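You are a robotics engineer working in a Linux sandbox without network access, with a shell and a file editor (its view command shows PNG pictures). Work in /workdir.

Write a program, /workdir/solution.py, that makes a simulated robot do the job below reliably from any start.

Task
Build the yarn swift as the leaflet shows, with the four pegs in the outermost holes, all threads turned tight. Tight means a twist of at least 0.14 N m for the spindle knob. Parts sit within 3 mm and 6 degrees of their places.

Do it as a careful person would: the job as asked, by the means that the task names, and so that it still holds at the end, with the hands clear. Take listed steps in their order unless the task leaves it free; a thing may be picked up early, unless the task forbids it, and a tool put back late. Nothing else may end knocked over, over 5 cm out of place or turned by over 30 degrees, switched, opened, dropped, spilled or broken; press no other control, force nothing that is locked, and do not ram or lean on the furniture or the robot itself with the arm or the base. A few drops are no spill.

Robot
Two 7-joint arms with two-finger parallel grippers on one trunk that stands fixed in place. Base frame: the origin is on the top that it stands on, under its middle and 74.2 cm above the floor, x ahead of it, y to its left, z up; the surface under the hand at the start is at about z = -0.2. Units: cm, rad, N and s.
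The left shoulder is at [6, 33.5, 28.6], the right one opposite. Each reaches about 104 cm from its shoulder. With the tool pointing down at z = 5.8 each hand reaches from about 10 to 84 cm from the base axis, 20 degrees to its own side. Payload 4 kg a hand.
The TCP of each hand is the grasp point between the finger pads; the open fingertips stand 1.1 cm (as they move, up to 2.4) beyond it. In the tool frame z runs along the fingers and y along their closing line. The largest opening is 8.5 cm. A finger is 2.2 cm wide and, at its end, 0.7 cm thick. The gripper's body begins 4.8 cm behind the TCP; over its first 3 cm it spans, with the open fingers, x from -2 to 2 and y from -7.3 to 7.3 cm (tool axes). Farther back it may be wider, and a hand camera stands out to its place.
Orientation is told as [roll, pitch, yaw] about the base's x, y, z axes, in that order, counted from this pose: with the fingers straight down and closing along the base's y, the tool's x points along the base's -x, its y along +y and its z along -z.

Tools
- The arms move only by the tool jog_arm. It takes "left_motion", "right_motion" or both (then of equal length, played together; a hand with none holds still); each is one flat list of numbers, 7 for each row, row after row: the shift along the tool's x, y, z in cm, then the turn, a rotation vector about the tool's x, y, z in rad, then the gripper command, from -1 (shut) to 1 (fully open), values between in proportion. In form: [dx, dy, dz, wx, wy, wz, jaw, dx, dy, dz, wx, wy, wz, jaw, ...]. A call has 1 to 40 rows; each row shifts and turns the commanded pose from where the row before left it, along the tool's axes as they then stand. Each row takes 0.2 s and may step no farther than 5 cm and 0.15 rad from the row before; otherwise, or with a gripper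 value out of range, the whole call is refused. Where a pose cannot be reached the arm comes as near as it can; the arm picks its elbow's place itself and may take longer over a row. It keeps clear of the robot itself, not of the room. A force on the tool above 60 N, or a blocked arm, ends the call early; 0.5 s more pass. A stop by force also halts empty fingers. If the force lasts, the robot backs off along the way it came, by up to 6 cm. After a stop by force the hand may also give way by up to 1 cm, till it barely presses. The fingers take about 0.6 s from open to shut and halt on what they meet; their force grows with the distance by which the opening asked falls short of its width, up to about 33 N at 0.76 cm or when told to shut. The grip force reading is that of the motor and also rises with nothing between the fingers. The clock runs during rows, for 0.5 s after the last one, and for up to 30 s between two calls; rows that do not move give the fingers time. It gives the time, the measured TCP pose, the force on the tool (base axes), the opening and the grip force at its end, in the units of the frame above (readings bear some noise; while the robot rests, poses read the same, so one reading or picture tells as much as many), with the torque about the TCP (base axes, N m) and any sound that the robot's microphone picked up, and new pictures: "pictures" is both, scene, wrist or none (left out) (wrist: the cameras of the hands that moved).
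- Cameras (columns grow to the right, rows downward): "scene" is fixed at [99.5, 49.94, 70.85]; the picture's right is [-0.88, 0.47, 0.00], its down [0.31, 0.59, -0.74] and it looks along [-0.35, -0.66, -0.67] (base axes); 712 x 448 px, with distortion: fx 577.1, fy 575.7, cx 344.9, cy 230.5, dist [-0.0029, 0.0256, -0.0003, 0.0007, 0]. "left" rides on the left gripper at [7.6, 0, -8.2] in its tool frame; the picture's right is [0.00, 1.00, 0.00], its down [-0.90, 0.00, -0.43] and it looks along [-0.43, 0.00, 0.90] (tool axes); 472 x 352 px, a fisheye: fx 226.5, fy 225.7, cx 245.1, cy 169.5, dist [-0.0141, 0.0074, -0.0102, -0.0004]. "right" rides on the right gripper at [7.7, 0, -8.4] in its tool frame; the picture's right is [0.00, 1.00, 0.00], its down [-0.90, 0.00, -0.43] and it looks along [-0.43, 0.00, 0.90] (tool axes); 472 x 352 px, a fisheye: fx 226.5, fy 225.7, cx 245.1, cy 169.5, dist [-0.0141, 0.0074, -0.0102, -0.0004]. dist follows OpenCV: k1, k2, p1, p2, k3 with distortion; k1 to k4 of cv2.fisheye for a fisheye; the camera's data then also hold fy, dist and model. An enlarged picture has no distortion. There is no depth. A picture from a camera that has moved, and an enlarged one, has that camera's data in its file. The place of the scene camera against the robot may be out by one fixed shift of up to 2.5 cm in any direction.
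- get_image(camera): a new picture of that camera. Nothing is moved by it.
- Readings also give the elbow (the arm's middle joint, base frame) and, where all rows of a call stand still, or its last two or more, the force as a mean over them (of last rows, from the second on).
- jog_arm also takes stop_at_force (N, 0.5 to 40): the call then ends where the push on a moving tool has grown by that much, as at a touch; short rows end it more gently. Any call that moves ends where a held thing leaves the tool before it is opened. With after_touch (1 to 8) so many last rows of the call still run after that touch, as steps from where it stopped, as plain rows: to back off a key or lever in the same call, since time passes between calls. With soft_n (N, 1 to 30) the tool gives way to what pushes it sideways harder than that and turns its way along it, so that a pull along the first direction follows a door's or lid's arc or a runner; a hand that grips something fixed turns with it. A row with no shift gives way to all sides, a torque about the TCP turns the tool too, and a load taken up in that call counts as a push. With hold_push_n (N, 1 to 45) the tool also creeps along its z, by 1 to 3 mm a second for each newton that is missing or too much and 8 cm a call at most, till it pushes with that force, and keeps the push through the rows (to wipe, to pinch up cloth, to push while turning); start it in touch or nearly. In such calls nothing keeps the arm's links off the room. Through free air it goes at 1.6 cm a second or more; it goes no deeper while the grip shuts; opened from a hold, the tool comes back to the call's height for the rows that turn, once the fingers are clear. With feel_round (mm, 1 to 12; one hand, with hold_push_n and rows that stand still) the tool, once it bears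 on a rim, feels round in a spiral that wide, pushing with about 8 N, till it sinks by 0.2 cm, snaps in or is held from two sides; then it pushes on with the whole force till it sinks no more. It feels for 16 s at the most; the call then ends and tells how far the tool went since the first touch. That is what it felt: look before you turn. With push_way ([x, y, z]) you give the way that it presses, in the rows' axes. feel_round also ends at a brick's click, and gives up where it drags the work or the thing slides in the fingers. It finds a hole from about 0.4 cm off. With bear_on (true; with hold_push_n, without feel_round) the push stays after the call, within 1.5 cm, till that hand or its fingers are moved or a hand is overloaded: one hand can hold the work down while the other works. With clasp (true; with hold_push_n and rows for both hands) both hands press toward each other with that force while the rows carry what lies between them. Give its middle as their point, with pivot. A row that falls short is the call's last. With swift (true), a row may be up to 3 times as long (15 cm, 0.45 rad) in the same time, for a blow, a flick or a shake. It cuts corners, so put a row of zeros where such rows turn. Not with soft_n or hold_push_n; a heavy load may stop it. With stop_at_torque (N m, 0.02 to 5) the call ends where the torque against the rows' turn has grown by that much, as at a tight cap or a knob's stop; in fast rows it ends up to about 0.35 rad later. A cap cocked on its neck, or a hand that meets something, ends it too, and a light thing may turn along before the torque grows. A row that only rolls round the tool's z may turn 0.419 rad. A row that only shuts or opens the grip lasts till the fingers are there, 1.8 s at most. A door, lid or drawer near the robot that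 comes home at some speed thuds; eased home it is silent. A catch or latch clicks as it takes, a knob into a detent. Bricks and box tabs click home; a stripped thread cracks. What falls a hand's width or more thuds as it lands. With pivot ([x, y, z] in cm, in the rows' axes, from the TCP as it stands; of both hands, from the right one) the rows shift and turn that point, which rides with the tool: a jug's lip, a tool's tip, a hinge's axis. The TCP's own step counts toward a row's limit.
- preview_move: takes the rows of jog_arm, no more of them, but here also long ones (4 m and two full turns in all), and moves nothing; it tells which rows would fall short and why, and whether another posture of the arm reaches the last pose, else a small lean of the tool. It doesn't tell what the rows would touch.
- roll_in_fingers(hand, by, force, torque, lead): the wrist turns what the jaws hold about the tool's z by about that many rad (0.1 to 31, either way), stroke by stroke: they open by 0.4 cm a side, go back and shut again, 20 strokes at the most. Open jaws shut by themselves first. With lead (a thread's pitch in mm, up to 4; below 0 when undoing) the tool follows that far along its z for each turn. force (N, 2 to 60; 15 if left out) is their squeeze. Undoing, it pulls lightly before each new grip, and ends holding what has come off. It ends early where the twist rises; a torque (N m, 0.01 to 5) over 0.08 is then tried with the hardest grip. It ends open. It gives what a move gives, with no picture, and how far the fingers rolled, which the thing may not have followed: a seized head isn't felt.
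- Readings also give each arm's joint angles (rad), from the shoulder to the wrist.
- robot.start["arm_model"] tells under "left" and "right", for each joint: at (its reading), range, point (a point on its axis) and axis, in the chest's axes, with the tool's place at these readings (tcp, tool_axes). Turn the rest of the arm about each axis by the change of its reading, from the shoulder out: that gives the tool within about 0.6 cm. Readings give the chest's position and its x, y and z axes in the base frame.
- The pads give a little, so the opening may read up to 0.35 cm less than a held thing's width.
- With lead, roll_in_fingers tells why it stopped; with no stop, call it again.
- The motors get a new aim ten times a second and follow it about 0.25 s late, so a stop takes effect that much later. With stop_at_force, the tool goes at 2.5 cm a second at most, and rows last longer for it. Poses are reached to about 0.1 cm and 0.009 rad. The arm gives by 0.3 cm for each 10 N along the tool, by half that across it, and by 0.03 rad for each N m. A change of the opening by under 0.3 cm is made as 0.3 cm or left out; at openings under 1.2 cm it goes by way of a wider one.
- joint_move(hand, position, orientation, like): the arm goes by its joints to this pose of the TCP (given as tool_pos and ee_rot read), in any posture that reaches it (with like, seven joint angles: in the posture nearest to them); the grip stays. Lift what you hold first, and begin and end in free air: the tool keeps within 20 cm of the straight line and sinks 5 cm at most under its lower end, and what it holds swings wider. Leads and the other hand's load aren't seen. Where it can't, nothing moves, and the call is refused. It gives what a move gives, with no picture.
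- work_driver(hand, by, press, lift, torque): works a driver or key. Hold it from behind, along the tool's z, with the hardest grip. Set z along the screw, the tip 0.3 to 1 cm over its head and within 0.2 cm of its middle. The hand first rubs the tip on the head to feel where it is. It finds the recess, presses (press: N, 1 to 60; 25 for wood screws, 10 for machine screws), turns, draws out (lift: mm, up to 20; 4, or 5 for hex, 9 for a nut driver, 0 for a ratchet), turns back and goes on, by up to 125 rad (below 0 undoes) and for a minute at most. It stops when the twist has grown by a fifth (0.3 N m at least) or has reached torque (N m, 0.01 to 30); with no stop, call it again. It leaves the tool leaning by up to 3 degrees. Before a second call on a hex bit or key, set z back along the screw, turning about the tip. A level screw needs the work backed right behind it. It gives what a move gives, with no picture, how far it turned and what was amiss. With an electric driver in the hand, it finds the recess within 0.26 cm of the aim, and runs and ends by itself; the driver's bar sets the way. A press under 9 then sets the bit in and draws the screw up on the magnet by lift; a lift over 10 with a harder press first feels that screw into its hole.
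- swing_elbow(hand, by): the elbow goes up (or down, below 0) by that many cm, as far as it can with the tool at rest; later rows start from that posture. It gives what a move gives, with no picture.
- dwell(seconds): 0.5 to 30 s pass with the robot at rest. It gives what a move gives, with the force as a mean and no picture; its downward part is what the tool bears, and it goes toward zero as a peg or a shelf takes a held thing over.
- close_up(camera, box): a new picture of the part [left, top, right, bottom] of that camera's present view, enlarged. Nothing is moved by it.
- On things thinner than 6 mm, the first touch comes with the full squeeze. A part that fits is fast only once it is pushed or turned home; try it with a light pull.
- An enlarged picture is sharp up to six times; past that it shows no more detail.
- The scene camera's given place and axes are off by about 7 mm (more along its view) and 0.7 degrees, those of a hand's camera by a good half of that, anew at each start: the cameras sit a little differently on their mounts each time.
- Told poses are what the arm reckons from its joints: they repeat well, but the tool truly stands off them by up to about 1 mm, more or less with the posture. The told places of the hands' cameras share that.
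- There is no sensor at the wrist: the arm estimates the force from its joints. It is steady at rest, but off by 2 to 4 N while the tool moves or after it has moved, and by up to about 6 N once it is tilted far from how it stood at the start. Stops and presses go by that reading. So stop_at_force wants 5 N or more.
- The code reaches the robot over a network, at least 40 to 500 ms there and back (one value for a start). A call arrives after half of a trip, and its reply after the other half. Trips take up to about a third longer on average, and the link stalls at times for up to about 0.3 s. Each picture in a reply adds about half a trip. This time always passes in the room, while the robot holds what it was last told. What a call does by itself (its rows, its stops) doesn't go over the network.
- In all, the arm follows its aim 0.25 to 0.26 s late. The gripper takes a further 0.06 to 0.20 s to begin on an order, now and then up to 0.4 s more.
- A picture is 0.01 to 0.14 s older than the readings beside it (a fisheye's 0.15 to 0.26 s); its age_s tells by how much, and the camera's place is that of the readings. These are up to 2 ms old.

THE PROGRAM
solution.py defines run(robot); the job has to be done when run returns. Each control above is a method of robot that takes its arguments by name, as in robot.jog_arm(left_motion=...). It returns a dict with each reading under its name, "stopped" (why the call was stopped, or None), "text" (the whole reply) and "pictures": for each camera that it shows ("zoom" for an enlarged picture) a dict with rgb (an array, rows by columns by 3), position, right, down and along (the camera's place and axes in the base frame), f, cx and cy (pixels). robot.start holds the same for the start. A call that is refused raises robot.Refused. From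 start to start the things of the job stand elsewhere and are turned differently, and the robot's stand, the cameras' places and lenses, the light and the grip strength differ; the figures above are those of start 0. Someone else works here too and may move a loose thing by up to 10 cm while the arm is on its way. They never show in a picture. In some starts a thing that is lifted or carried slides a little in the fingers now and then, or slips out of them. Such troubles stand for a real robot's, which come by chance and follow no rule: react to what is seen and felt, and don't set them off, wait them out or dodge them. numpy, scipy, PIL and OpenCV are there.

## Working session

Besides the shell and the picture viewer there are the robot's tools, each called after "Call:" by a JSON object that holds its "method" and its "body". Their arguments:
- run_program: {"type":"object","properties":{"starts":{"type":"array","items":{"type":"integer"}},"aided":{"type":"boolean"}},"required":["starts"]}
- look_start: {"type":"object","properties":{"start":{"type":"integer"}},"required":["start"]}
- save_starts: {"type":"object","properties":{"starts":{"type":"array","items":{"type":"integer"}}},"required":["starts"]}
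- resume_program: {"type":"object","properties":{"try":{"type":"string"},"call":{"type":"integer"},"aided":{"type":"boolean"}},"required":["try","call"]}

Start 0 reads:
time_s: 0.0
left_tool_pos: [43.53, 14.8, 29.31]
left_ee_rot: [0.0, 0.0, 0.0]
left_force: [0.0, 0.0, 0.0]
left_moment: [0.0, 0.0, 0.0]
left_finger_gap: 8.52
left_grip_force: 0.1
left_joint angles: [-0.037, 0.353, -0.677, 1.559, 0.225, 1.311, 2.471]
left_elbow: [20.09, 34.19, 68.21]
right_tool_pos: [49.92, -21.43, 25.06]
right_ee_rot: [0.0, 0.002, 0.0]
right_force: [0.0, 0.0, 0.0]
right_moment: [0.0, 0.0, 0.0]
right_finger_gap: 8.52
right_grip_force: 0.1
right_joint angles: [-0.271, 0.524, -0.831, 1.529, 0.398, 1.265, 2.527]
right_elbow: [25.69, -39.2, 65.19]
chest position: [0.0, 0.0, 28.58]
chest axes: [[1.0, 0.0005, 0.0], [-0.0005, 1.0, 0.0], [0.0, 0.0, 1.0]]
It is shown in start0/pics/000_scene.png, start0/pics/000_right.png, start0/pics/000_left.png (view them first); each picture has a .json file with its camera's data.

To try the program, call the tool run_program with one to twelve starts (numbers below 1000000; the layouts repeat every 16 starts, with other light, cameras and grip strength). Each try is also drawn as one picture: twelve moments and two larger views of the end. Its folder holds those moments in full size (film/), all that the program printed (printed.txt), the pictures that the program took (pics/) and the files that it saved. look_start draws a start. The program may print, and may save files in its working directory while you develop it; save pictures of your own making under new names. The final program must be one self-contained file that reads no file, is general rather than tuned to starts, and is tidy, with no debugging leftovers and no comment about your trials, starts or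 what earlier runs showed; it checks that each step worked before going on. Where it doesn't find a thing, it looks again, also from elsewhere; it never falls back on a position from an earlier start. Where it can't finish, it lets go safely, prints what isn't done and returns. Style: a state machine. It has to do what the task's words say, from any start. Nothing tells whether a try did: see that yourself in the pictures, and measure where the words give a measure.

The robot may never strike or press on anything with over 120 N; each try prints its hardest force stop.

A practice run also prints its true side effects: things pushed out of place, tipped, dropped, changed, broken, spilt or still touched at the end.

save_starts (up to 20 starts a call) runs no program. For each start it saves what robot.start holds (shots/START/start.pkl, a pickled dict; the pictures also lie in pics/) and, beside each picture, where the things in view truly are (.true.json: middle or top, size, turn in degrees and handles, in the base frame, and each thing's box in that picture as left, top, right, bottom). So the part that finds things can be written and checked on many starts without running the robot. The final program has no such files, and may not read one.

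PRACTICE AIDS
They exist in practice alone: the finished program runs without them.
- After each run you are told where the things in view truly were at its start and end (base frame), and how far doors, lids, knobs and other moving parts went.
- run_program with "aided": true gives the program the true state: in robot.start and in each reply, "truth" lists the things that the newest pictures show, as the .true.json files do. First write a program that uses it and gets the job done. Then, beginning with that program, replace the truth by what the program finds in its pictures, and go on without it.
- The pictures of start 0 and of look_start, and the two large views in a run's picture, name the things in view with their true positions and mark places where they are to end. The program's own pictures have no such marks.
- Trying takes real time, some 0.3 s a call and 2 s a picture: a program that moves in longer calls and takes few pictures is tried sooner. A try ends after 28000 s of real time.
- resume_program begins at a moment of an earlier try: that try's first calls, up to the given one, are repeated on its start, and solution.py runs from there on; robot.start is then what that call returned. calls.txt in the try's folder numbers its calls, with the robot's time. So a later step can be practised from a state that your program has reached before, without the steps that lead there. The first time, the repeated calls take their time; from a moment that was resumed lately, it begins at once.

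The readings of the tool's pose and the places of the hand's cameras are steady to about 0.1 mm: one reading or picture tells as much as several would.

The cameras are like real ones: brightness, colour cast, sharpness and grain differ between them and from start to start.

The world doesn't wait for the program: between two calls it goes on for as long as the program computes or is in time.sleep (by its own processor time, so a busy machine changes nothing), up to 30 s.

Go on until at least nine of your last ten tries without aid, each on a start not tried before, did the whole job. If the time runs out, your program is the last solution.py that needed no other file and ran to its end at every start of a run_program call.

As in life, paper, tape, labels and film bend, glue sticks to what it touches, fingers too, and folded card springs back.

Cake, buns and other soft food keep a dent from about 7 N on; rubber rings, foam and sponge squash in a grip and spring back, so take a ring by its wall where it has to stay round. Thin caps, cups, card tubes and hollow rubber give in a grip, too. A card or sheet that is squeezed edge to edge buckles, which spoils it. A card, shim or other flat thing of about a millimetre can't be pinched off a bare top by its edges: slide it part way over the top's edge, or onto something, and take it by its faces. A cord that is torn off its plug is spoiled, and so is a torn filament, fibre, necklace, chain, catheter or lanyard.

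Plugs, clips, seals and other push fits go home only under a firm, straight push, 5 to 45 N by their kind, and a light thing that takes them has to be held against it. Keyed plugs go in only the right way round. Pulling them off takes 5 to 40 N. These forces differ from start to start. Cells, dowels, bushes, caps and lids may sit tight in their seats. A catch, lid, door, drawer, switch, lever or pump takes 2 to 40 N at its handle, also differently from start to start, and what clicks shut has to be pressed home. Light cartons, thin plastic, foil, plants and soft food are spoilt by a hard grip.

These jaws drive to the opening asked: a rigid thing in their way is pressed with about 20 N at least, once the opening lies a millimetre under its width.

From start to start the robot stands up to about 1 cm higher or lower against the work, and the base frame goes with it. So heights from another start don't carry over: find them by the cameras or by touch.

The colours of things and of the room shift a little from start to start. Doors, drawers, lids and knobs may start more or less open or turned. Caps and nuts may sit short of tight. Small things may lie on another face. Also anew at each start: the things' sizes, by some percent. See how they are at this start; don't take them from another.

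```bash
cd /workdir; ls -laR . | head -50; cat start0/pics/*.json; nproc; free -g
```

```text
.:
total 16
drwxr-xr-x  4 agent agent 4096 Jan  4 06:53 .
drwxr-xr-x 22 root  root  4096 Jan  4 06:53 ..
drwxr-xr-x  2 agent agent 4096 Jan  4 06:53 pics
drwxr-xr-x  3 agent agent 4096 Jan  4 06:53 start0

./pics:
total 8
drwxr-xr-x 2 agent agent 4096 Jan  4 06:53 .
drwxr-xr-x 4 agent agent 4096 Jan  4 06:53 ..

./start0:
total 12
drwxr-xr-x 3 agent agent 4096 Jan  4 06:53 .
drwxr-xr-x 4 agent agent 4096 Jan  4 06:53 ..
drwxr-xr-x 2 agent agent 4096 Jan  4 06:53 pics

./start0/pics:
total 1148
drwxr-xr-x 2 agent agent   4096 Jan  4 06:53 .
drwxr-xr-x 3 agent agent   4096 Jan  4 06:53 ..
-rw-r--r-- 1 agent agent    269 Jan  1  1970 000_left.json
-rw-r--r-- 1 agent agent 273924 Jan  1  1970 000_left.png
-rw-r--r-- 1 agent agent    273 Jan  1  1970 000_right.json
-rw-r--r-- 1 agent agent 279751 Jan  1  1970 000_right.png
-rw-r--r-- 1 agent agent    270 Jan  1  1970 000_scene.json
-rw-r--r-- 1 agent agent 597755 Jan  1  1970 000_scene.png
{"position": [36.1, 14.83, 37.53], "right": [0.001, 1.0, -0.0023], "down": [0.9034, 0.0001, 0.4289], "along": [0.4289, -0.0025, -0.9034], "f": 226.5, "cx": 245.1, "cy": 169.5, "fy": 225.7, "dist": [-0.0141, 0.0074, -0.0102, -0.0004], "model": "fisheye", "age_s": 0.174}{"position": [42.24, -21.44, 33.52], "right": [0.0022, 1.0, -0.0016], "down": [0.9039, -0.0013, 0.4278], "along": [0.4278, -0.0023, -0.9039], "f": 226.5, "cx": 245.1, "cy": 169.5, "fy": 225.7, "dist": [-0.0141, 0.0074, -0.0102, -0.0004], "model": "fisheye", "age_s": 0.189}{"position": [99.5, 49.94, 70.85], "right": [-0.883, 0.4693, 0.0], "down": [0.3137, 0.5903, -0.7437], "along": [-0.349, -0.6567, -0.6685], "f": 577.1, "cx": 344.9, "cy": 230.5, "fy": 575.7, "dist": [-0.0029, 0.0256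, -0.0003, 0.0007, 0], "model": "radial", "age_s": 0.09}2
               total        used        free      shared  buff/cache   available
Mem:               3           0           3           0           0           3
Swap:              0           0           0
```

View /workdir/start0/pics/000_scene.png

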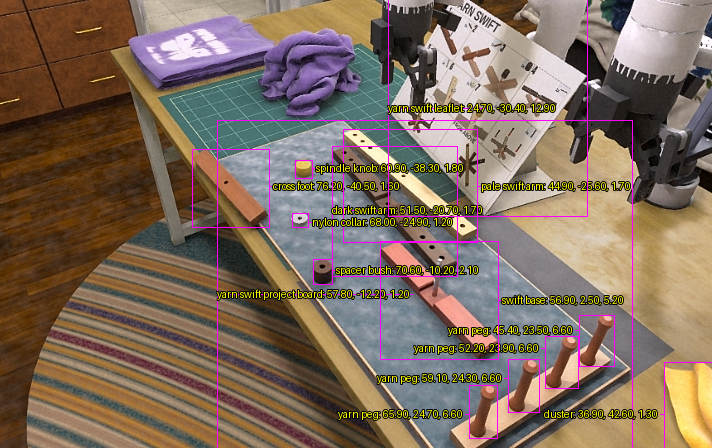

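View /workdir/start0/pics/000_right.png

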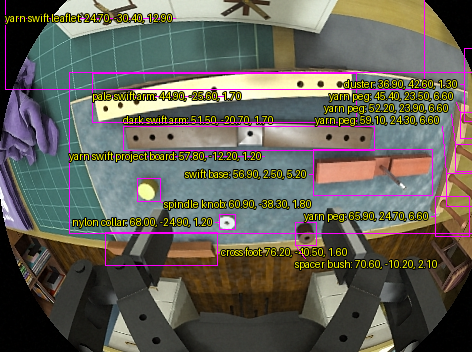

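View /workdir/start0/pics/000_left.png

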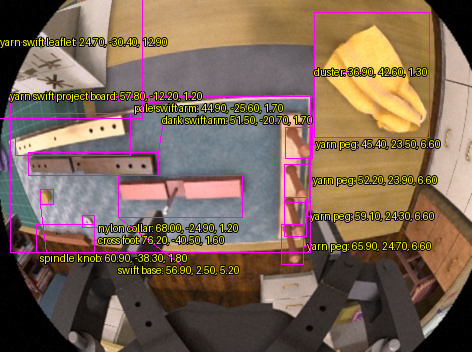

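Call:
{"method": "save_starts", "body": {"starts": [0,1,2,3,4,5,6,7,8,9,10,11,12,13,14,15]}}

```text
shots/0: start.pkl, pics/000_scene.true.json, pics/000_right.true.json, pics/000_left.true.json
shots/1: start.pkl, pics/000_scene.true.json, pics/000_right.true.json, pics/000_left.true.json
shots/2: start.pkl, pics/000_scene.true.json, pics/000_right.true.json, pics/000_left.true.json
shots/3: start.pkl, pics/000_scene.true.json, pics/000_right.true.json, pics/000_left.true.json
shots/4: start.pkl, pics/000_scene.true.json, pics/000_right.true.json, pics/000_left.true.json
shots/5: start.pkl, pics/000_scene.true.json, pics/000_right.true.json, pics/000_left.true.json
shots/6: start.pkl, pics/000_scene.true.json, pics/000_right.true.json, pics/000_left.true.json
shots/7: start.pkl, pics/000_scene.true.json, pics/000_right.true.json, pics/000_left.true.json
shots/8: start.pkl, pics/000_scene.true.json, pics/000_right.true.json, pics/000_left.true.json
shots/9: start.pkl, pics/000_scene.true.json, pics/000_right.true.json, pics/000_left.true.json
shots/10: start.pkl, pics/000_scene.true.json, pics/000_right.true.json, pics/000_left.true.json
shots/11: start.pkl, pics/000_scene.true.json, pics/000_right.true.json, pics/000_left.true.json
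shots/12: start.pkl, pics/000_scene.true.json, pics/000_right.true.json, pics/000_left.true.json
shots/13: start.pkl, pics/000_scene.true.json, pics/000_right.true.json, pics/000_left.true.json
shots/14: start.pkl, pics/000_scene.true.json, pics/000_right.true.json, pics/000_left.true.json
shots/15: start.pkl, pics/000_scene.true.json, pics/000_right.true.json, pics/000_left.true.json
```

```bash
cd /workdir; ls -R . | head -60
```

```text
.:
pics
shots
start0

./pics:

./shots:
0
1
10
11
12
13
14
15
2
3
4
5
6
7
8
9

./shots/0:
pics
start.pkl

./shots/0/pics:
000_left.json
000_left.png
000_left.true.json
000_right.json
000_right.png
000_right.true.json
000_scene.json
000_scene.png
000_scene.true.json

./shots/1:
pics
start.pkl

./shots/1/pics:
000_left.json
000_left.png
000_left.true.json
000_right.json
000_right.png
000_right.true.json
000_scene.json
000_scene.png
000_scene.true.json

./shots/10:
pics
start.pkl

./shots/10/pics:
```

```bash
cd /workdir; cat shots/0/pics/000_scene.true.json; echo; python3 -c "
import pickle
d=pickle.load(open('shots/0/start.pkl','rb'))
for k,v in d.items():
    if k!='pictures': print(k,':',v)
for k,v in d['pictures'].items(): print(k,{a:(b if a!='rgb' else b.shape) for a,b in v.items()})
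"; python3 -c "import cv2,scipy,numpy,sys;print(cv2.__version__,scipy.__version__,numpy.__version__,sys.version)"; pip list 2>/dev/null
```

```text
{"time_s": 0.0, "things": [{"name": "cross foot", "centre": [76.2, -40.5, 1.6], "size": [25.4, 3.5, 2.0], "yaw": 97.0, "tilt": 20, "foot_top_z": [-0.2, 3.4], "box": [192, 149, 269, 227]}, {"name": "spacer bush", "centre": [70.6, -10.2, 2.1], "size": [3.1, 3.0, 2.7], "yaw": -25.0, "tilt": 0, "foot_top_z": [0.7, 3.5], "box": [313, 259, 332, 284]}, {"name": "dark swift arm", "centre": [51.5, -20.7, 1.7], "size": [39.1, 3.5, 2.0], "yaw": 90.0, "tilt": 0, "foot_top_z": [0.7, 2.7], "box": [332, 146, 457, 276]}, {"name": "pale swift arm", "centre": [44.9, -25.6, 1.7], "size": [39.1, 3.5, 2.0], "yaw": 94.0, "tilt": 0, "foot_top_z": [0.7, 2.7], "box": [343, 129, 477, 242]}, {"name": "nylon collar", "centre": [68.0, -24.9, 1.2], "size": [2.9, 2.8, 1.0], "yaw": -100.0, "tilt": 0, "foot_top_z": [0.7, 1.7], "box": [292, 213, 308, 227]}, {"name": "yarn peg", "centre": [65.9, 24.7, 6.6], "size": [2.1, 2.1, 10.9], "yaw": 93.0, "tilt": 0, "foot_top_z": [1.1, 12.1], "box": [469, 385, 497, 438]}, {"name": "yarn peg", "centre": [59.1, 24.3, 6.6], "size": [2.1, 2.1, 10.9], "yaw": 93.0, "tilt": 0, "foot_top_z": [1.1, 12.1], "box": [508, 359, 539, 412]}, {"name": "yarn peg", "centre": [52.2, 23.9, 6.6], "size": [2.1, 2.1, 10.9], "yaw": 93.0, "tilt": 0, "foot_top_z": [1.1, 12.1], "box": [545, 336, 578, 388]}, {"name": "yarn peg", "centre": [45.4, 23.5, 6.6], "size": [2.1, 2.1, 10.9], "yaw": 93.0, "tilt": 0, "foot_top_z": [1.1, 12.1], "box": [579, 315, 614, 366]}, {"name": "spindle knob", "centre": [60.9, -38.3, 1.8], "size": [3.3, 3.3, 2.1], "yaw": -6.0, "tilt": 0, "foot_top_z": [0.7, 2.9], "box": [295, 160, 312, 178]}, {"name": "yarn swift project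 board", "centre": [57.8, -12.2, 1.2], "size": [80.1, 32.2, 2.9], "yaw": 93.0, "tilt": 0, "foot_top_z": [-0.2, 2.7], "box": [217, 120, 632, 462]}, {"name": "yarn swift leaflet", "centre": [24.7, -30.4, 12.9], "size": [41.5, 19.0, 26.2], "yaw": 85.0, "tilt": 0, "foot_top_z": [-0.2, 26.0], "box": [388, -1, 587, 216]}, {"name": "swift base", "centre": [56.9, 2.5, 5.2], "size": [25.4, 3.5, 9.0], "yaw": 93.0, "tilt": 0, "foot_top_z": [0.7, 9.7], "box": [380, 241, 498, 359]}, {"name": "duster", "centre": [36.9, 42.6, 1.3], "corners": [[24.4, 38.7, -0.1], [34.9, 28.7, 0.0], [44.5, 44.7, 1.6], [40.3, 52.8, 1.9]], "top_z": 5.9, "own_corners": [[42.8, 40.9, 1.0], [41.7, 49.1, -0.2], [29.2, 35.6, -0.2], [34.9, 28.7, 0.0]], "lies_open": 0.32, "box": [664, 362, 715, 463]}]}
stopped : None
text : time_s: 0.0
left_tool_pos: [43.53, 14.8, 29.31]
left_ee_rot: [0.0, 0.0, 0.0]
left_force: [0.0, 0.0, 0.0]
left_moment: [0.0, 0.0, 0.0]
left_finger_gap: 8.52
left_grip_force: 0.1
left_joint angles: [-0.037, 0.353, -0.677, 1.559, 0.225, 1.311, 2.471]
left_elbow: [20.09, 34.19, 68.21]
right_tool_pos: [49.92, -21.43, 25.06]
right_ee_rot: [0.0, 0.002, 0.0]
right_force: [0.0, 0.0, 0.0]
right_moment: [0.0, 0.0, 0.0]
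right_finger_gap: 8.52
right_grip_force: 0.1
right_joint angles: [-0.271, 0.524, -0.831, 1.529, 0.398, 1.265, 2.527]
right_elbow: [25.69, -39.2, 65.19]
chest position: [0.0, 0.0, 28.58]
chest axes: [[1.0, 0.0005, 0.0], [-0.0005, 1.0, 0.0], [0.0, 0.0, 1.0]]
time_s : 0.0
left_tool_pos : [43.53, 14.8, 29.31]
left_ee_rot : [0.0, 0.0, 0.0]
left_force : [0.0, 0.0, 0.0]
left_moment : [0.0, 0.0, 0.0]
left_finger_gap : 8.52
left_grip_force : 0.1
left_joint angles : [-0.037, 0.353, -0.677, 1.559, 0.225, 1.311, 2.471]
left_elbow : [20.09, 34.19, 68.21]
right_tool_pos : [49.92, -21.43, 25.06]
right_ee_rot : [0.0, 0.002, 0.0]
right_force : [0.0, 0.0, 0.0]
right_moment : [0.0, 0.0, 0.0]
right_finger_gap : 8.52
right_grip_force : 0.1
right_joint angles : [-0.271, 0.524, -0.831, 1.529, 0.398, 1.265, 2.527]
right_elbow : [25.69, -39.2, 65.19]
chest position : [0.0, 0.0, 28.58]
chest axes : [[1.0, 0.0005, 0.0], [-0.0005, 1.0, 0.0], [0.0, 0.0, 1.0]]
arm_model : {'left': {'at': [-0.03613, 0.35186, -0.67719, 1.5591, 0.2248, 1.31004, 2.47208], 'range': [[-3.05433, 3.05433], [-2.19911, 2.19911], [-3.05433, 3.05433], [0.03491, 2.53073], [-3.05433, 3.05433], [-2.04204, 2.04204], [-3.05433, 3.05433]], 'point': [[6.0, 33.0, -12.83], [5.98, 33.54, 0.0], [13.2, 34.44, 19.75], [20.09, 34.19, 39.64], [35.53, 21.18, 34.41], [43.54, 14.81, 31.68], [43.53, 14.79, 14.94]], 'axis': [[0.0, 0.0, -1.0], [-0.0361, 0.9993, 0.0], [0.3444, 0.0124, 0.9387], [0.5597, 0.8, -0.216], [0.7577, -0.5996, -0.2575], [0.6205, 0.7842, -0.0005], [0.0, -0.0006, -1.0]], 'slides': [False, False, False, False, False, False, False], 'tcp': [43.53, 14.78, 0.73], 'tool_axes': [[-1.0, -0.0002, 0.0], [-0.0002, 1.0, -0.0006], [0.0, -0.0006, -1.0]]}, 'right': {'at': [-0.27122, 0.52447, -0.83078, 1.52856, 0.39776, 1.26624, 2.52706], 'range':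 [[-3.05433, 3.05433], [-2.19911, 2.19911], [-3.05433, 3.05433], [0.03491, 2.53073], [-3.05433, 3.05433], [-2.04204, 2.04204], [-3.05433, 3.05433]], 'point': [[6.0, -33.0, -12.83], [5.86, -33.52, 0.0], [15.83, -36.95, 18.21], [25.71, -39.25, 36.66], [41.68, -27.29, 30.63], [49.93, -21.46, 27.44], [49.91, -21.45, 10.7]], 'axis': [[0.0, 0.0, 1.0], [0.2679, 0.9635, 0.0], [-0.4824, 0.1341, -0.8656], [-0.4352, 0.8209, 0.3697], [-0.7799, -0.5489, 0.3008], [-0.5755, 0.8178, 0.0004], [0.0009, 0.0002, 1.0]], 'slides': [False, False, False, False, False, False, False], 'tcp': [49.9, -21.45, -3.51], 'tool_axes': [[-1.0, 0.0013, 0.0009], [0.0013, 1.0, -0.0002], [-0.0009, -0.0002, -1.0]]}}
scene {'position': array([99.5 , 49.94, 70.85]), 'right': array([-0.883 ,  0.4693,  0.    ]), 'down': array([ 0.3137,  0.5903, -0.7437]), 'along': array([-0.349 , -0.6567, -0.6685]), 'f': 577.1, 'cx': 344.9, 'cy': 230.5, 'fy': 575.7, 'dist': array([-0.0029,  0.0256, -0.0003,  0.0007,  0.    ]), 'model': 'radial', 'age_s': 0.09, 'rgb': (448, 712, 3)}
right {'position': array([ 42.24, -21.44,  33.52]), 'right': array([ 0.0022,  1.    , -0.0016]), 'down': array([ 0.9039, -0.0013,  0.4278]), 'along': array([ 0.4278, -0.0023, -0.9039]), 'f': 226.5, 'cx': 245.1, 'cy': 169.5, 'fy': 225.7, 'dist': array([-0.0141,  0.0074, -0.0102, -0.0004]), 'model': 'fisheye', 'age_s': 0.189, 'rgb': (352, 472, 3)}
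left {'position': array([36.1 , 14.83, 37.53]), 'right': array([ 0.001 ,  1.    , -0.0023]), 'down': array([9.034e-01, 1.000e-04, 4.289e-01]), 'along': array([ 0.4289, -0.0025, -0.9034]), 'f': 226.5, 'cx': 245.1, 'cy': 169.5, 'fy': 225.7, 'dist': array([-0.0141,  0.0074, -0.0102, -0.0004]), 'model': 'fisheye', 'age_s': 0.174, 'rgb': (352, 472, 3)}
4.12.0 1.16.1 2.3.5 3.13.15 (main, Aug  5 2026, 12:25:43) [GCC 15.3.0]
```

```bash
cd /workdir; mkdir -p v; python3 -c "
from PIL import Image
for g in range(4):
    M=Image.new('RGB',(712*2,448*2))
    for i in range(4):
        M.paste(Image.open(f'shots/{g*4+i}/pics/000_scene.png'),(712*(i%2),448*(i//2)))
    M.save(f'v/m{g}.png')
"
```

```text
(no output)
```

View /workdir/v/m0.png

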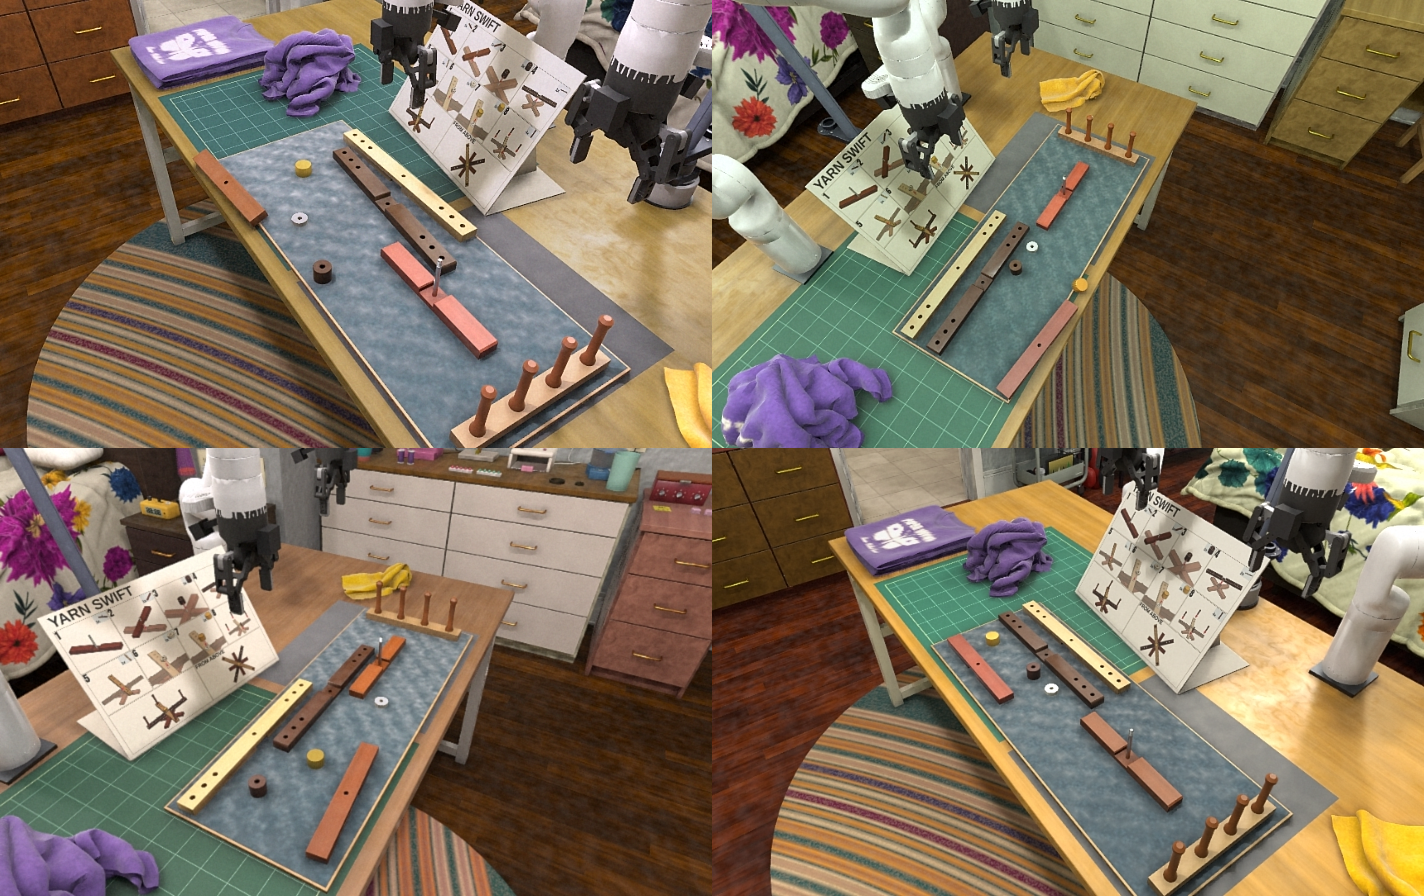

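View /workdir/v/m1.png

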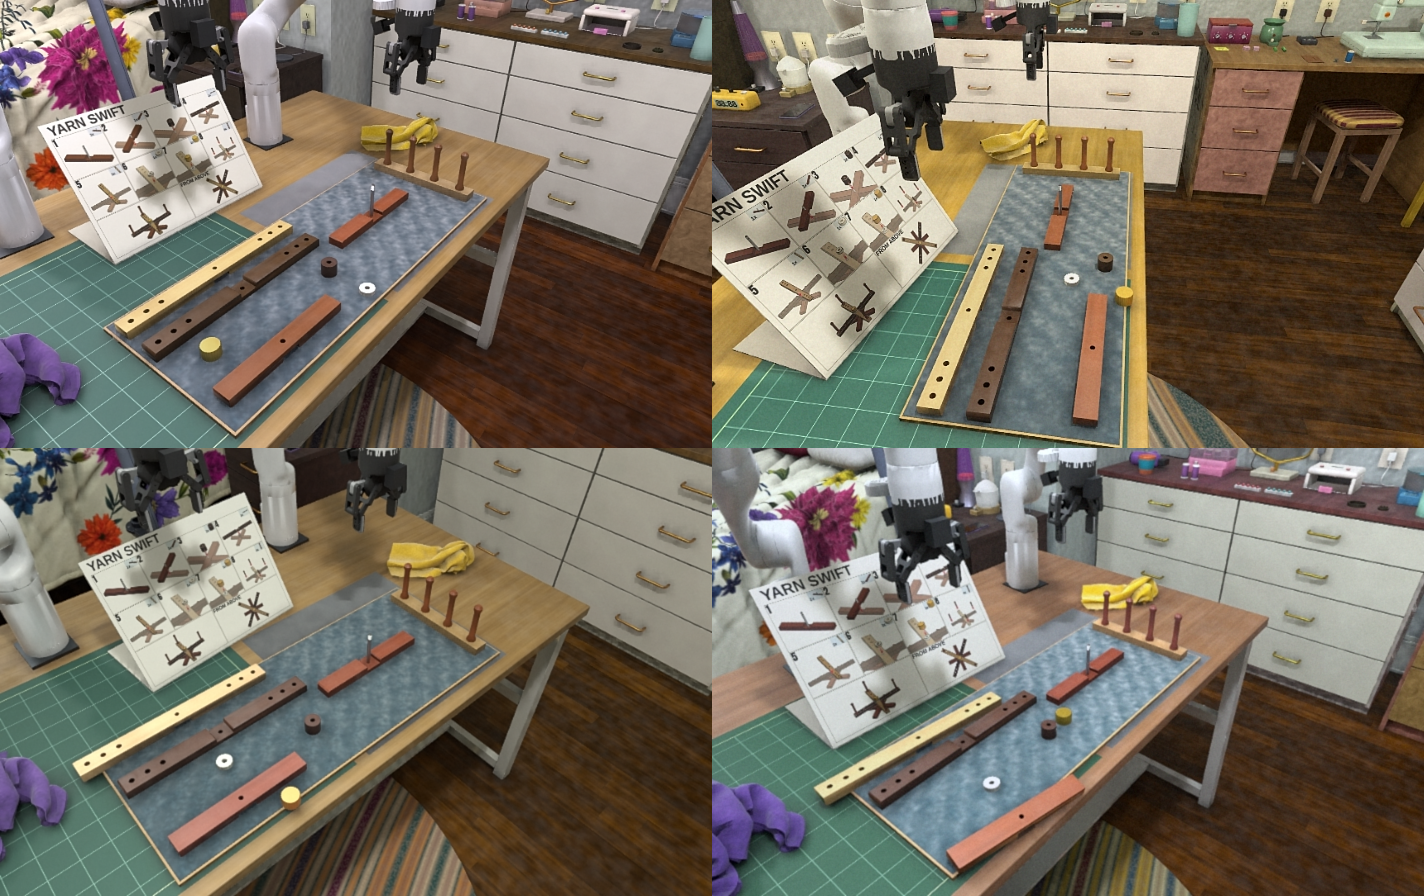

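View /workdir/v/m2.png

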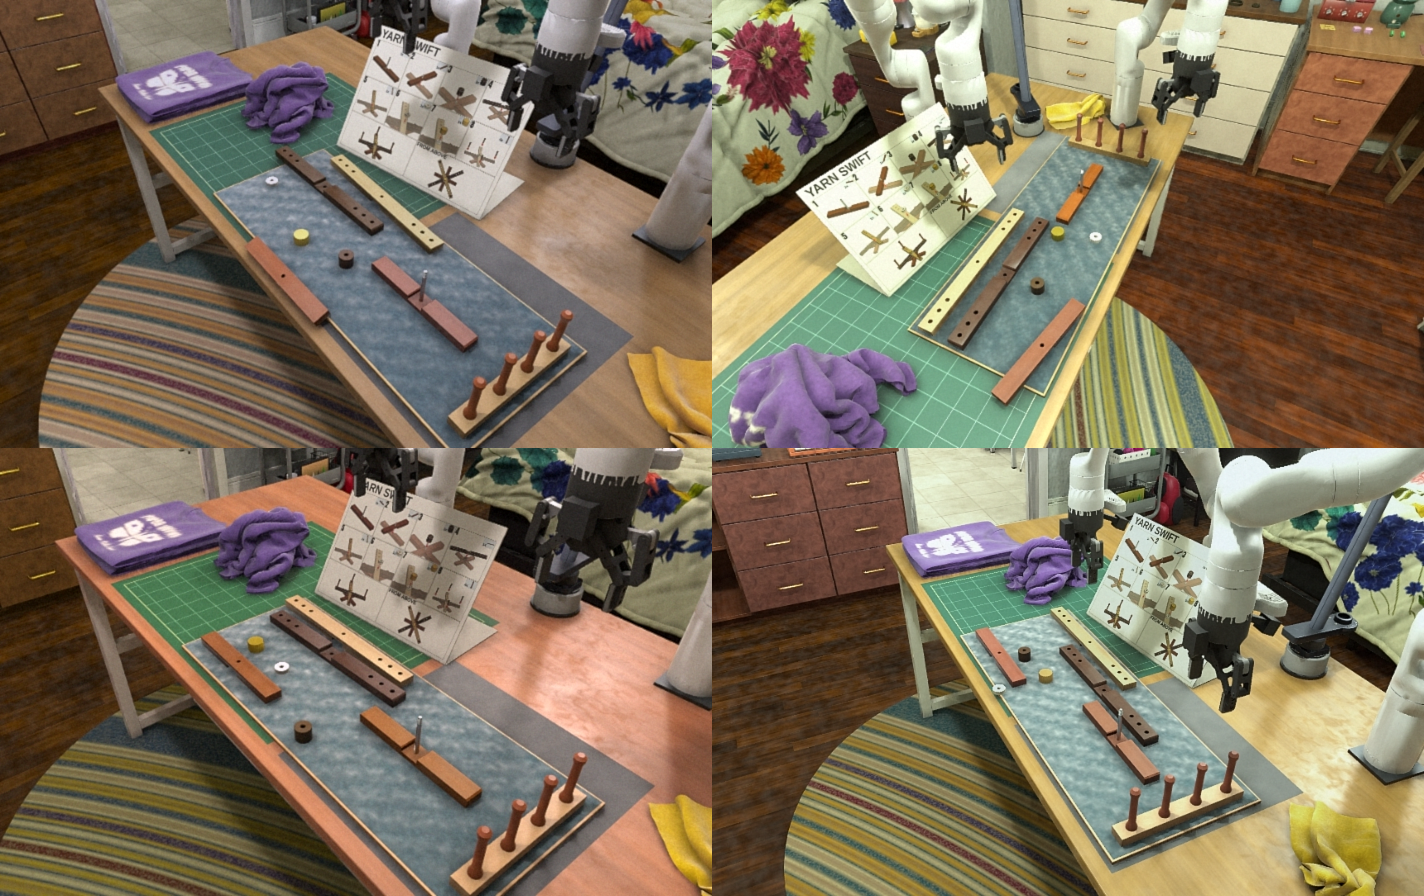

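View /workdir/v/m3.png

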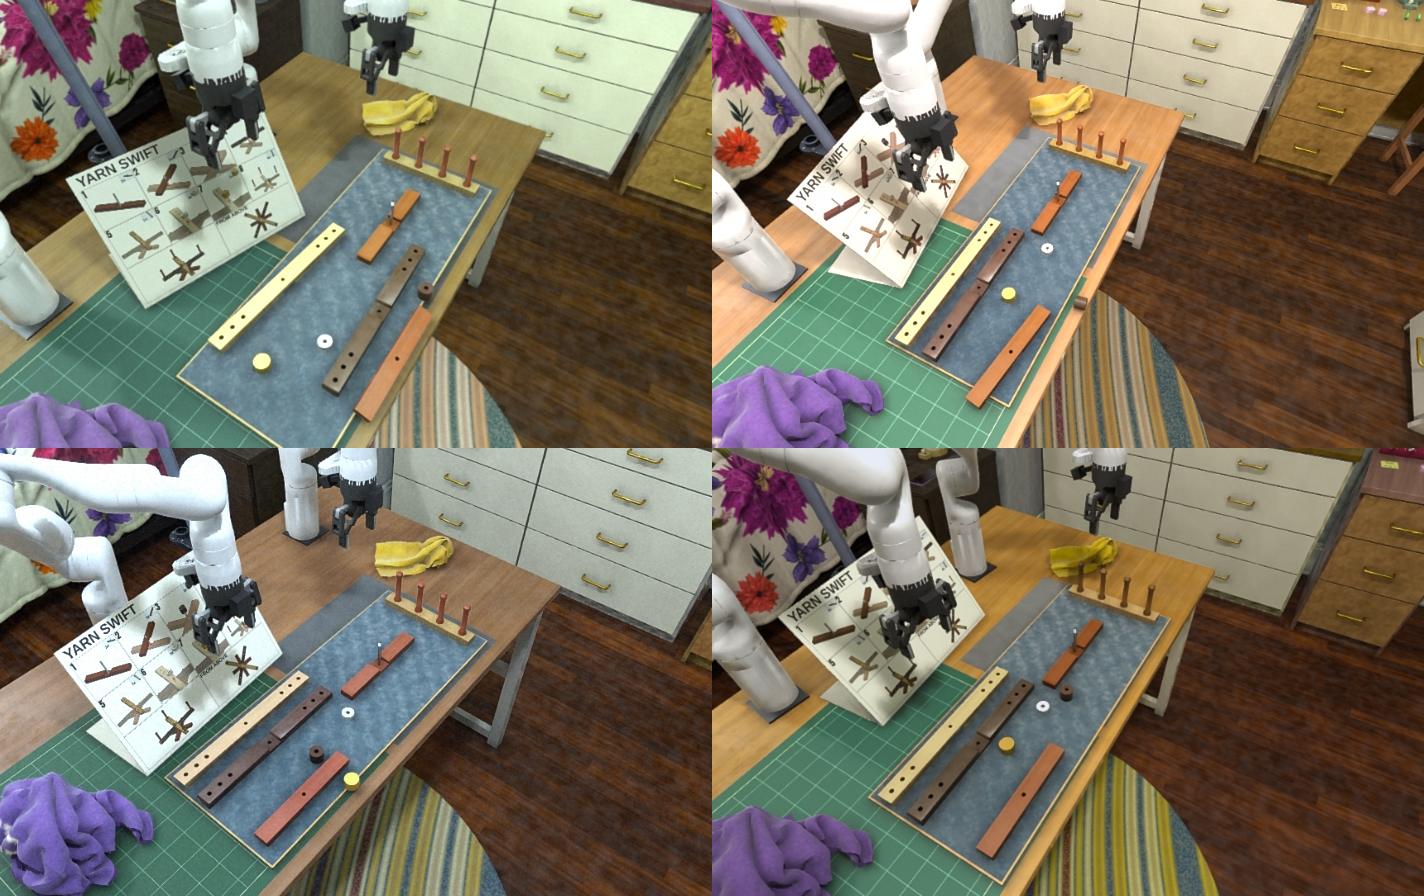

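```bash
cd /workdir; cat > tr.py <<'E'
import json,sys
def truth(s):
    out=[]
    for c in ('scene','right','left'):
        for t in json.load(open(f'shots/{s}/pics/000_{c}.true.json'))['things']:
            if not any(o['name']==t['name'] and o['centre']==t['centre'] for o in out): out.append(t)
    return out
if __name__=='__main__':
    names=['yarn swift project board','swift base','cross foot','spacer bush','dark swift arm','pale swift arm','nylon collar','spindle knob','yarn peg','yarn swift leaflet']
    for n in names:
        print(n)
        for s in range(16):
            for t in truth(s):
                if t['name']==n:
                    print('  ',s,*t['centre'],'|',*t['size'],'|',t['yaw'],t['tilt'],'|',*t['foot_top_z'])
                    break
E
python3 tr.py
```

```text
yarn swift project board
   0 57.8 -12.2 1.2 | 80.1 32.2 2.9 | 93.0 0 | -0.2 2.7
   1 56.4 -1.7 0.7 | 77.3 31.1 2.8 | 86.0 0 | -0.7 2.1
   2 58.8 5.3 0.6 | 77.4 31.1 2.8 | 85.0 0 | -0.8 2.0
   3 59.7 7.7 0.5 | 77.0 31.0 2.8 | 87.0 0 | -0.9 1.9
   4 56.4 6.6 1.1 | 78.4 31.6 2.9 | 95.0 0 | -0.3 2.5
   5 58.9 9.4 0.9 | 79.9 32.2 2.9 | 90.0 0 | -0.6 2.4
   6 58.4 -0.4 0.6 | 79.0 31.8 2.9 | 88.0 0 | -0.8 2.1
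   7 56.8 -7.5 1.1 | 76.5 30.8 2.8 | 95.0 0 | -0.3 2.5
   8 60.1 1.7 0.5 | 76.4 30.7 2.8 | 90.0 0 | -0.9 1.9
   9 49.3 -6.4 1.3 | 80.2 32.3 2.9 | 135.0 0 | -0.2 2.8
   10 58.4 -2.3 0.7 | 76.8 30.9 2.8 | 87.0 0 | -0.7 2.1
   11 56.1 -4.0 0.7 | 79.2 31.9 2.9 | 95.0 0 | -0.8 2.1
   12 56.0 10.2 0.9 | 76.9 31.0 2.8 | 91.0 0 | -0.5 2.3
   13 57.5 2.0 0.9 | 76.3 30.7 2.8 | 88.0 0 | -0.5 2.3
   14 57.8 -12.3 1.2 | 77.3 31.1 2.8 | 90.0 0 | -0.2 2.6
   15 56.5 5.9 0.9 | 81.4 32.7 3.0 | 97.0 0 | -0.6 2.4
swift base
   0 56.9 2.5 5.2 | 25.4 3.5 9.0 | 93.0 0 | 0.7 9.7
   1 57.4 12.4 4.5 | 24.5 3.4 8.7 | 86.0 0 | 0.2 8.9
   2 59.9 19.4 4.4 | 24.5 3.4 8.7 | 85.0 0 | 0.1 8.8
   3 60.3 21.8 4.3 | 24.4 3.4 8.6 | 87.0 0 | 0.0 8.6
   4 55.2 20.9 5.0 | 24.9 3.4 8.8 | 95.0 0 | 0.6 9.4
   5 58.9 24.0 4.9 | 25.3 3.5 8.9 | 90.0 0 | 0.4 9.4
   6 58.9 14.0 4.6 | 25.1 3.5 8.8 | 88.0 0 | 0.2 9.0
   7 55.7 6.4 4.9 | 24.3 3.4 8.6 | 95.0 0 | 0.6 9.2
   8 60.1 15.7 4.4 | 24.2 3.4 8.6 | 90.0 0 | 0.1 8.6
   9 38.9 4.0 5.3 | 25.4 3.5 9.0 | 135.0 0 | 0.8 9.8
   10 59.2 11.8 4.5 | 24.3 3.4 8.6 | 87.0 0 | 0.2 8.8
   11 54.8 10.4 4.6 | 25.1 3.5 8.9 | 95.0 0 | 0.2 9.0
   12 55.8 24.3 4.8 | 24.4 3.4 8.6 | 91.0 0 | 0.5 9.1
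   13 58.0 15.9 4.7 | 24.2 3.4 8.5 | 88.0 0 | 0.5 9.0
   14 57.9 1.8 5.0 | 24.5 3.4 8.7 | 90.0 0 | 0.7 9.4
   15 54.7 20.7 4.9 | 25.8 3.6 9.1 | 97.0 0 | 0.4 9.5
cross foot
   0 76.2 -40.5 1.6 | 25.4 3.5 2.0 | 97.0 20 | -0.2 3.4
   1 69.9 -28.3 1.2 | 24.5 3.4 1.9 | 78.0 0 | 0.2 2.1
   2 67.6 -18.8 1.1 | 24.5 3.4 1.9 | 92.0 0 | 0.1 2.0
   3 68.8 -16.7 0.9 | 24.4 3.4 1.9 | 87.0 0 | 0.0 1.9
   4 68.9 -16.8 1.6 | 24.9 3.4 1.9 | 95.0 0 | 0.6 2.5
   5 69.6 -15.5 1.4 | 25.3 3.5 1.9 | 90.0 0 | 0.4 2.4
   6 68.2 -25.3 1.1 | 25.1 3.5 1.9 | 88.0 0 | 0.2 2.1
   7 75.1 -31.2 1.4 | 24.3 3.4 1.9 | -94.0 13 | -0.3 3.1
   8 76.6 -3.9 0.6 | 24.2 3.4 1.9 | -89.0 20 | -0.9 2.1
   9 80.2 -20.7 1.8 | 25.4 3.5 2.0 | -56.0 0 | 0.8 2.8
   10 67.4 -26.7 1.2 | 24.3 3.4 1.9 | 87.0 0 | 0.2 2.1
   11 69.0 -27.5 1.1 | 25.1 3.5 1.9 | 95.0 0 | 0.2 2.1
   12 72.8 -4.4 1.0 | 24.4 3.4 1.9 | 91.0 21 | -0.5 2.5
   13 66.9 -27.3 1.4 | 24.2 3.4 1.9 | 81.0 0 | 0.5 2.3
   14 68.0 -36.4 1.6 | 24.5 3.4 1.9 | 90.0 0 | 0.7 2.6
   15 70.2 -17.9 1.4 | 25.8 3.6 2.0 | 97.0 0 | 0.4 2.4
spacer bush
   0 70.6 -10.2 2.1 | 3.1 3.0 2.7 | -25.0 0 | 0.7 3.5
   1 56.2 -13.5 1.5 | 3.0 2.9 2.6 | -63.0 0 | 0.2 2.9
   2 53.0 -23.0 1.4 | 3.0 2.9 2.6 | 92.0 0 | 0.1 2.8
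   3 60.3 -7.8 1.3 | 3.0 2.9 2.6 | 76.0 0 | 0.0 2.6
   4 61.1 1.6 2.0 | 3.1 2.9 2.7 | 68.0 0 | 0.6 3.3
   5 70.4 7.2 1.8 | 3.1 3.0 2.7 | -141.0 0 | 0.4 3.1
   6 64.0 -6.0 1.5 | 3.1 2.9 2.7 | -136.0 0 | 0.2 2.9
   7 63.3 -13.3 2.0 | 3.0 2.8 2.6 | 15.0 0 | 0.6 3.3
   8 64.7 -0.4 1.4 | 3.0 2.8 2.6 | -126.0 0 | 0.1 2.7
   9 65.9 -17.2 2.2 | 3.1 3.0 2.7 | 13.0 0 | 0.8 3.5
   10 70.0 -3.7 1.6 | 3.0 2.8 2.6 | -48.0 0 | 0.2 2.9
   11 63.3 -25.4 1.5 | 3.1 2.9 2.7 | 112.0 0 | 0.2 2.9
   12 70.8 11.7 1.8 | 3.0 2.9 2.6 | 38.0 0 | 0.5 3.1
   13 75.4 -10.2 1.0 | 3.0 2.8 2.6 | -83.0 90 | -0.9 2.8
   14 63.5 -27.3 2.0 | 3.0 2.9 2.6 | 80.0 0 | 0.7 3.3
   15 61.4 8.1 1.8 | 3.2 3.0 2.8 | -30.0 0 | 0.4 3.2
dark swift arm
   0 51.5 -20.7 1.7 | 39.1 3.5 2.0 | 90.0 0 | 0.7 2.7
   1 50.8 -20.2 1.2 | 37.7 3.4 1.9 | 86.0 0 | 0.2 2.1
   2 53.4 5.9 1.1 | 37.8 3.4 1.9 | 85.0 0 | 0.1 2.0
   3 54.5 -10.9 0.9 | 37.6 3.4 1.9 | 87.0 0 | 0.0 1.9
   4 53.7 -12.8 1.6 | 38.3 3.4 1.9 | 95.0 0 | 0.6 2.5
   5 54.5 -10.1 1.4 | 39.0 3.5 1.9 | 90.0 0 | 0.4 2.4
   6 53.4 -19.5 1.1 | 38.6 3.5 1.9 | 88.0 0 | 0.2 2.1
   7 54.2 -26.5 1.6 | 37.3 3.4 1.9 | 95.0 0 | 0.6 2.5
   8 54.3 -22.2 1.0 | 37.3 3.4 1.9 | 91.0 0 | 0.1 1.9
   9 60.0 -23.3 1.8 | 39.1 3.5 2.0 | 135.0 0 | 0.8 2.8
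   10 51.7 -17.7 1.2 | 37.4 3.4 1.9 | 89.0 0 | 0.2 2.1
   11 50.7 -5.9 1.1 | 38.6 3.5 1.9 | -84.0 0 | 0.2 2.1
   12 65.3 2.8 1.4 | 37.5 3.4 1.9 | 93.0 0 | 0.5 2.3
   13 52.6 -16.5 1.4 | 37.2 3.4 1.9 | 88.0 0 | 0.5 2.3
   14 53.4 -31.1 1.6 | 37.7 3.4 1.9 | 90.0 0 | 0.7 2.6
   15 54.3 -14.3 1.4 | 39.7 3.6 2.0 | 97.0 0 | 0.4 2.4
pale swift arm
   0 44.9 -25.6 1.7 | 39.1 3.5 2.0 | 94.0 0 | 0.7 2.7
   1 43.7 -19.7 1.2 | 37.7 3.4 1.9 | 86.0 0 | 0.2 2.1
   2 46.0 -12.6 1.1 | 37.8 3.4 1.9 | 85.0 0 | 0.1 2.0
   3 47.5 -10.6 0.9 | 37.6 3.4 1.9 | 87.0 0 | 0.0 1.9
   4 46.6 -13.4 1.6 | 38.3 3.4 1.9 | 95.0 0 | 0.6 2.5
   5 47.2 -10.1 1.4 | 39.0 3.5 1.9 | 90.0 0 | 0.4 2.4
   6 45.0 -23.5 1.1 | 38.6 3.5 1.9 | -92.0 0 | 0.2 2.1
   7 48.4 -32.0 1.6 | 37.3 3.4 1.9 | 91.0 0 | 0.6 2.5
   8 47.0 -10.8 1.0 | 37.3 3.4 1.9 | -94.0 0 | 0.1 1.9
   9 54.9 -28.5 1.8 | 39.1 3.5 2.0 | 135.0 0 | 0.8 2.8
   10 46.2 -20.3 1.2 | 37.4 3.4 1.9 | 87.0 0 | 0.2 2.1
   11 46.4 -24.3 1.1 | 38.6 3.5 1.9 | 95.0 0 | 0.2 2.1
   12 45.0 -1.9 1.4 | 37.5 3.4 1.9 | 85.0 0 | 0.5 2.3
   13 45.6 -16.2 1.4 | 37.2 3.4 1.9 | 88.0 0 | 0.5 2.3
   14 46.4 -31.1 1.6 | 37.7 3.4 1.9 | 90.0 0 | 0.7 2.6
   15 46.9 -15.2 1.4 | 39.7 3.6 2.0 | 97.0 0 | 0.4 2.4
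nylon collar
   0 68.0 -24.9 1.2 | 2.9 2.8 1.0 | -100.0 0 | 0.7 1.7
   1 56.9 -6.3 0.7 | 2.8 2.7 0.9 | -49.0 0 | 0.2 1.2
   2 64.6 7.2 0.6 | 2.8 2.7 0.9 | 50.0 0 | 0.1 1.1
   3 60.2 -1.5 0.5 | 2.8 2.7 0.9 | 123.0 0 | 0.0 0.9
   4 69.7 2.6 1.1 | 2.9 2.7 1.0 | 1.0 0 | 0.6 1.6
   5 64.2 2.0 0.9 | 2.9 2.8 1.0 | -111.0 0 | 0.4 1.4
   6 59.3 -22.8 0.6 | 2.9 2.8 1.0 | 177.0 0 | 0.2 1.1
   7 65.9 -29.4 1.1 | 2.8 2.7 0.9 | 144.0 0 | 0.6 1.6
   8 62.7 -31.5 0.5 | 2.8 2.7 0.9 | 172.0 0 | 0.1 1.0
   9 55.9 1.1 1.3 | 2.9 2.8 1.0 | -45.0 0 | 0.8 1.8
   10 61.5 -21.0 0.7 | 2.8 2.7 0.9 | -95.0 0 | 0.2 1.2
   11 72.8 -15.0 0.7 | 2.9 2.8 1.0 | 158.0 0 | 0.2 1.1
   12 59.9 -8.4 0.9 | 2.8 2.7 0.9 | 32.0 0 | 0.5 1.4
   13 62.1 0.4 0.9 | 2.8 2.7 0.9 | 119.0 0 | 0.5 1.4
   14 61.3 -14.1 1.2 | 2.8 2.7 0.9 | -64.0 0 | 0.7 1.6
   15 59.1 2.0 0.9 | 3.0 2.8 1.0 | 162.0 0 | 0.4 1.4
spindle knob
   0 60.9 -38.3 1.8 | 3.3 3.3 2.1 | -6.0 0 | 0.7 2.9
   1 72.1 -11.0 1.0 | 3.2 3.2 2.1 | 67.0 30 | -1.0 2.9
   2 59.2 -13.2 1.2 | 3.2 3.2 2.1 | -66.0 0 | 0.1 2.2
   3 61.1 -23.2 1.0 | 3.2 3.2 2.1 | -4.0 0 | 0.0 2.1
   4 61.6 -24.9 1.7 | 3.3 3.3 2.1 | 113.0 0 | 0.6 2.7
   5 74.4 -1.9 1.5 | 3.3 3.3 2.1 | 146.0 0 | 0.4 2.6
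   6 73.4 -19.0 1.2 | 3.3 3.3 2.1 | 123.0 0 | 0.2 2.3
   7 62.3 -8.2 1.7 | 3.2 3.2 2.1 | 2.0 0 | 0.6 2.7
   8 68.1 -11.0 1.1 | 3.2 3.2 2.0 | 73.0 0 | 0.1 2.1
   9 52.0 -7.6 1.9 | 3.3 3.3 2.2 | 18.0 0 | 0.8 3.0
   10 61.1 -30.0 1.3 | 3.2 3.2 2.1 | -79.0 0 | 0.2 2.3
   11 61.3 -15.5 1.2 | 3.3 3.3 2.1 | 126.0 0 | 0.2 2.3
   12 53.0 -18.4 1.5 | 3.2 3.2 2.1 | -148.0 0 | 0.5 2.5
   13 59.9 -15.4 1.5 | 3.2 3.2 2.0 | -94.0 0 | 0.5 2.5
   14 73.2 -27.7 1.7 | 3.2 3.2 2.1 | 34.0 0 | 0.7 2.8
   15 59.9 -11.2 1.5 | 3.4 3.4 2.2 | -33.0 0 | 0.4 2.6
yarn peg
   0 65.9 24.7 6.6 | 2.1 2.1 10.9 | 93.0 0 | 1.1 12.1
   1 68.7 32.6 5.9 | 2.1 2.1 10.6 | 86.0 0 | 0.6 11.1
   2 71.4 39.5 5.8 | 2.1 2.1 10.6 | 85.0 0 | 0.5 11.1
   3 71.2 42.1 5.6 | 2.1 2.1 10.5 | 87.0 0 | 0.4 10.9
   4 63.3 42.9 6.4 | 2.1 2.1 10.7 | 95.0 0 | 1.0 11.7
   5 69.2 45.6 6.3 | 2.1 2.1 10.9 | 90.0 0 | 0.8 11.7
   6 69.7 35.1 6.0 | 2.1 2.1 10.8 | 88.0 0 | 0.6 11.3
   7 63.7 27.9 6.2 | 2.1 2.1 10.4 | 95.0 0 | 1.0 11.5
   8 69.9 36.3 5.7 | 2.0 2.0 10.4 | 90.0 0 | 0.4 10.9
   9 30.7 26.6 6.7 | 2.2 2.2 11.0 | 135.0 0 | 1.2 12.2
   10 70.1 32.0 5.9 | 2.1 2.1 10.5 | 87.0 0 | 0.6 11.1
   11 62.8 32.7 6.0 | 2.1 2.1 10.8 | 95.0 0 | 0.6 11.4
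   12 65.4 45.3 6.1 | 2.1 2.1 10.5 | 91.0 0 | 0.8 11.4
   13 68.5 36.2 6.1 | 2.0 2.0 10.4 | 88.0 0 | 0.8 11.3
   14 67.9 22.7 6.4 | 2.1 2.1 10.6 | 90.0 0 | 1.1 11.6
   15 62.6 43.8 6.3 | 2.2 2.2 11.1 | 97.0 0 | 0.8 11.9
yarn swift leaflet
   0 24.7 -30.4 12.9 | 41.5 19.0 26.2 | 85.0 0 | -0.2 26.0
   1 23.3 -4.4 12.8 | 42.7 19.6 27.0 | 90.0 0 | -0.7 26.2
   2 22.7 -3.9 12.0 | 40.6 18.6 25.7 | 77.0 0 | -0.8 24.8
   3 25.7 -4.8 13.1 | 44.4 20.4 28.0 | 80.0 0 | -0.9 27.1
   4 18.9 -5.5 12.0 | 38.9 17.8 24.6 | 94.0 0 | -0.3 24.2
   5 23.0 -2.9 12.8 | 42.4 19.4 26.8 | 79.0 0 | -0.6 26.2
   6 24.3 -4.3 11.5 | 38.9 17.9 24.6 | 94.0 0 | -0.8 23.8
   7 26.5 -22.2 13.4 | 43.4 19.9 27.4 | 93.0 0 | -0.3 27.2
   8 27.4 -16.8 12.7 | 42.9 19.7 27.1 | 99.0 0 | -0.9 26.2
   9 36.3 -39.8 12.5 | 40.1 18.4 25.3 | 130.0 0 | -0.2 25.1
   10 27.9 -21.3 11.6 | 38.9 17.9 24.6 | 92.0 0 | -0.7 23.9
   11 25.9 -23.8 12.3 | 41.6 19.1 26.3 | 103.0 0 | -0.8 25.5
   12 22.1 0.6 12.3 | 40.4 18.5 25.5 | 73.0 0 | -0.5 25.0
   13 22.1 -4.1 13.1 | 42.8 19.6 27.0 | 101.0 0 | -0.5 26.6
   14 27.7 -31.4 13.6 | 43.7 20.0 27.6 | 93.0 0 | -0.2 27.4
   15 19.3 -4.1 12.9 | 42.8 19.6 27.0 | 101.0 0 | -0.6 26.4
```

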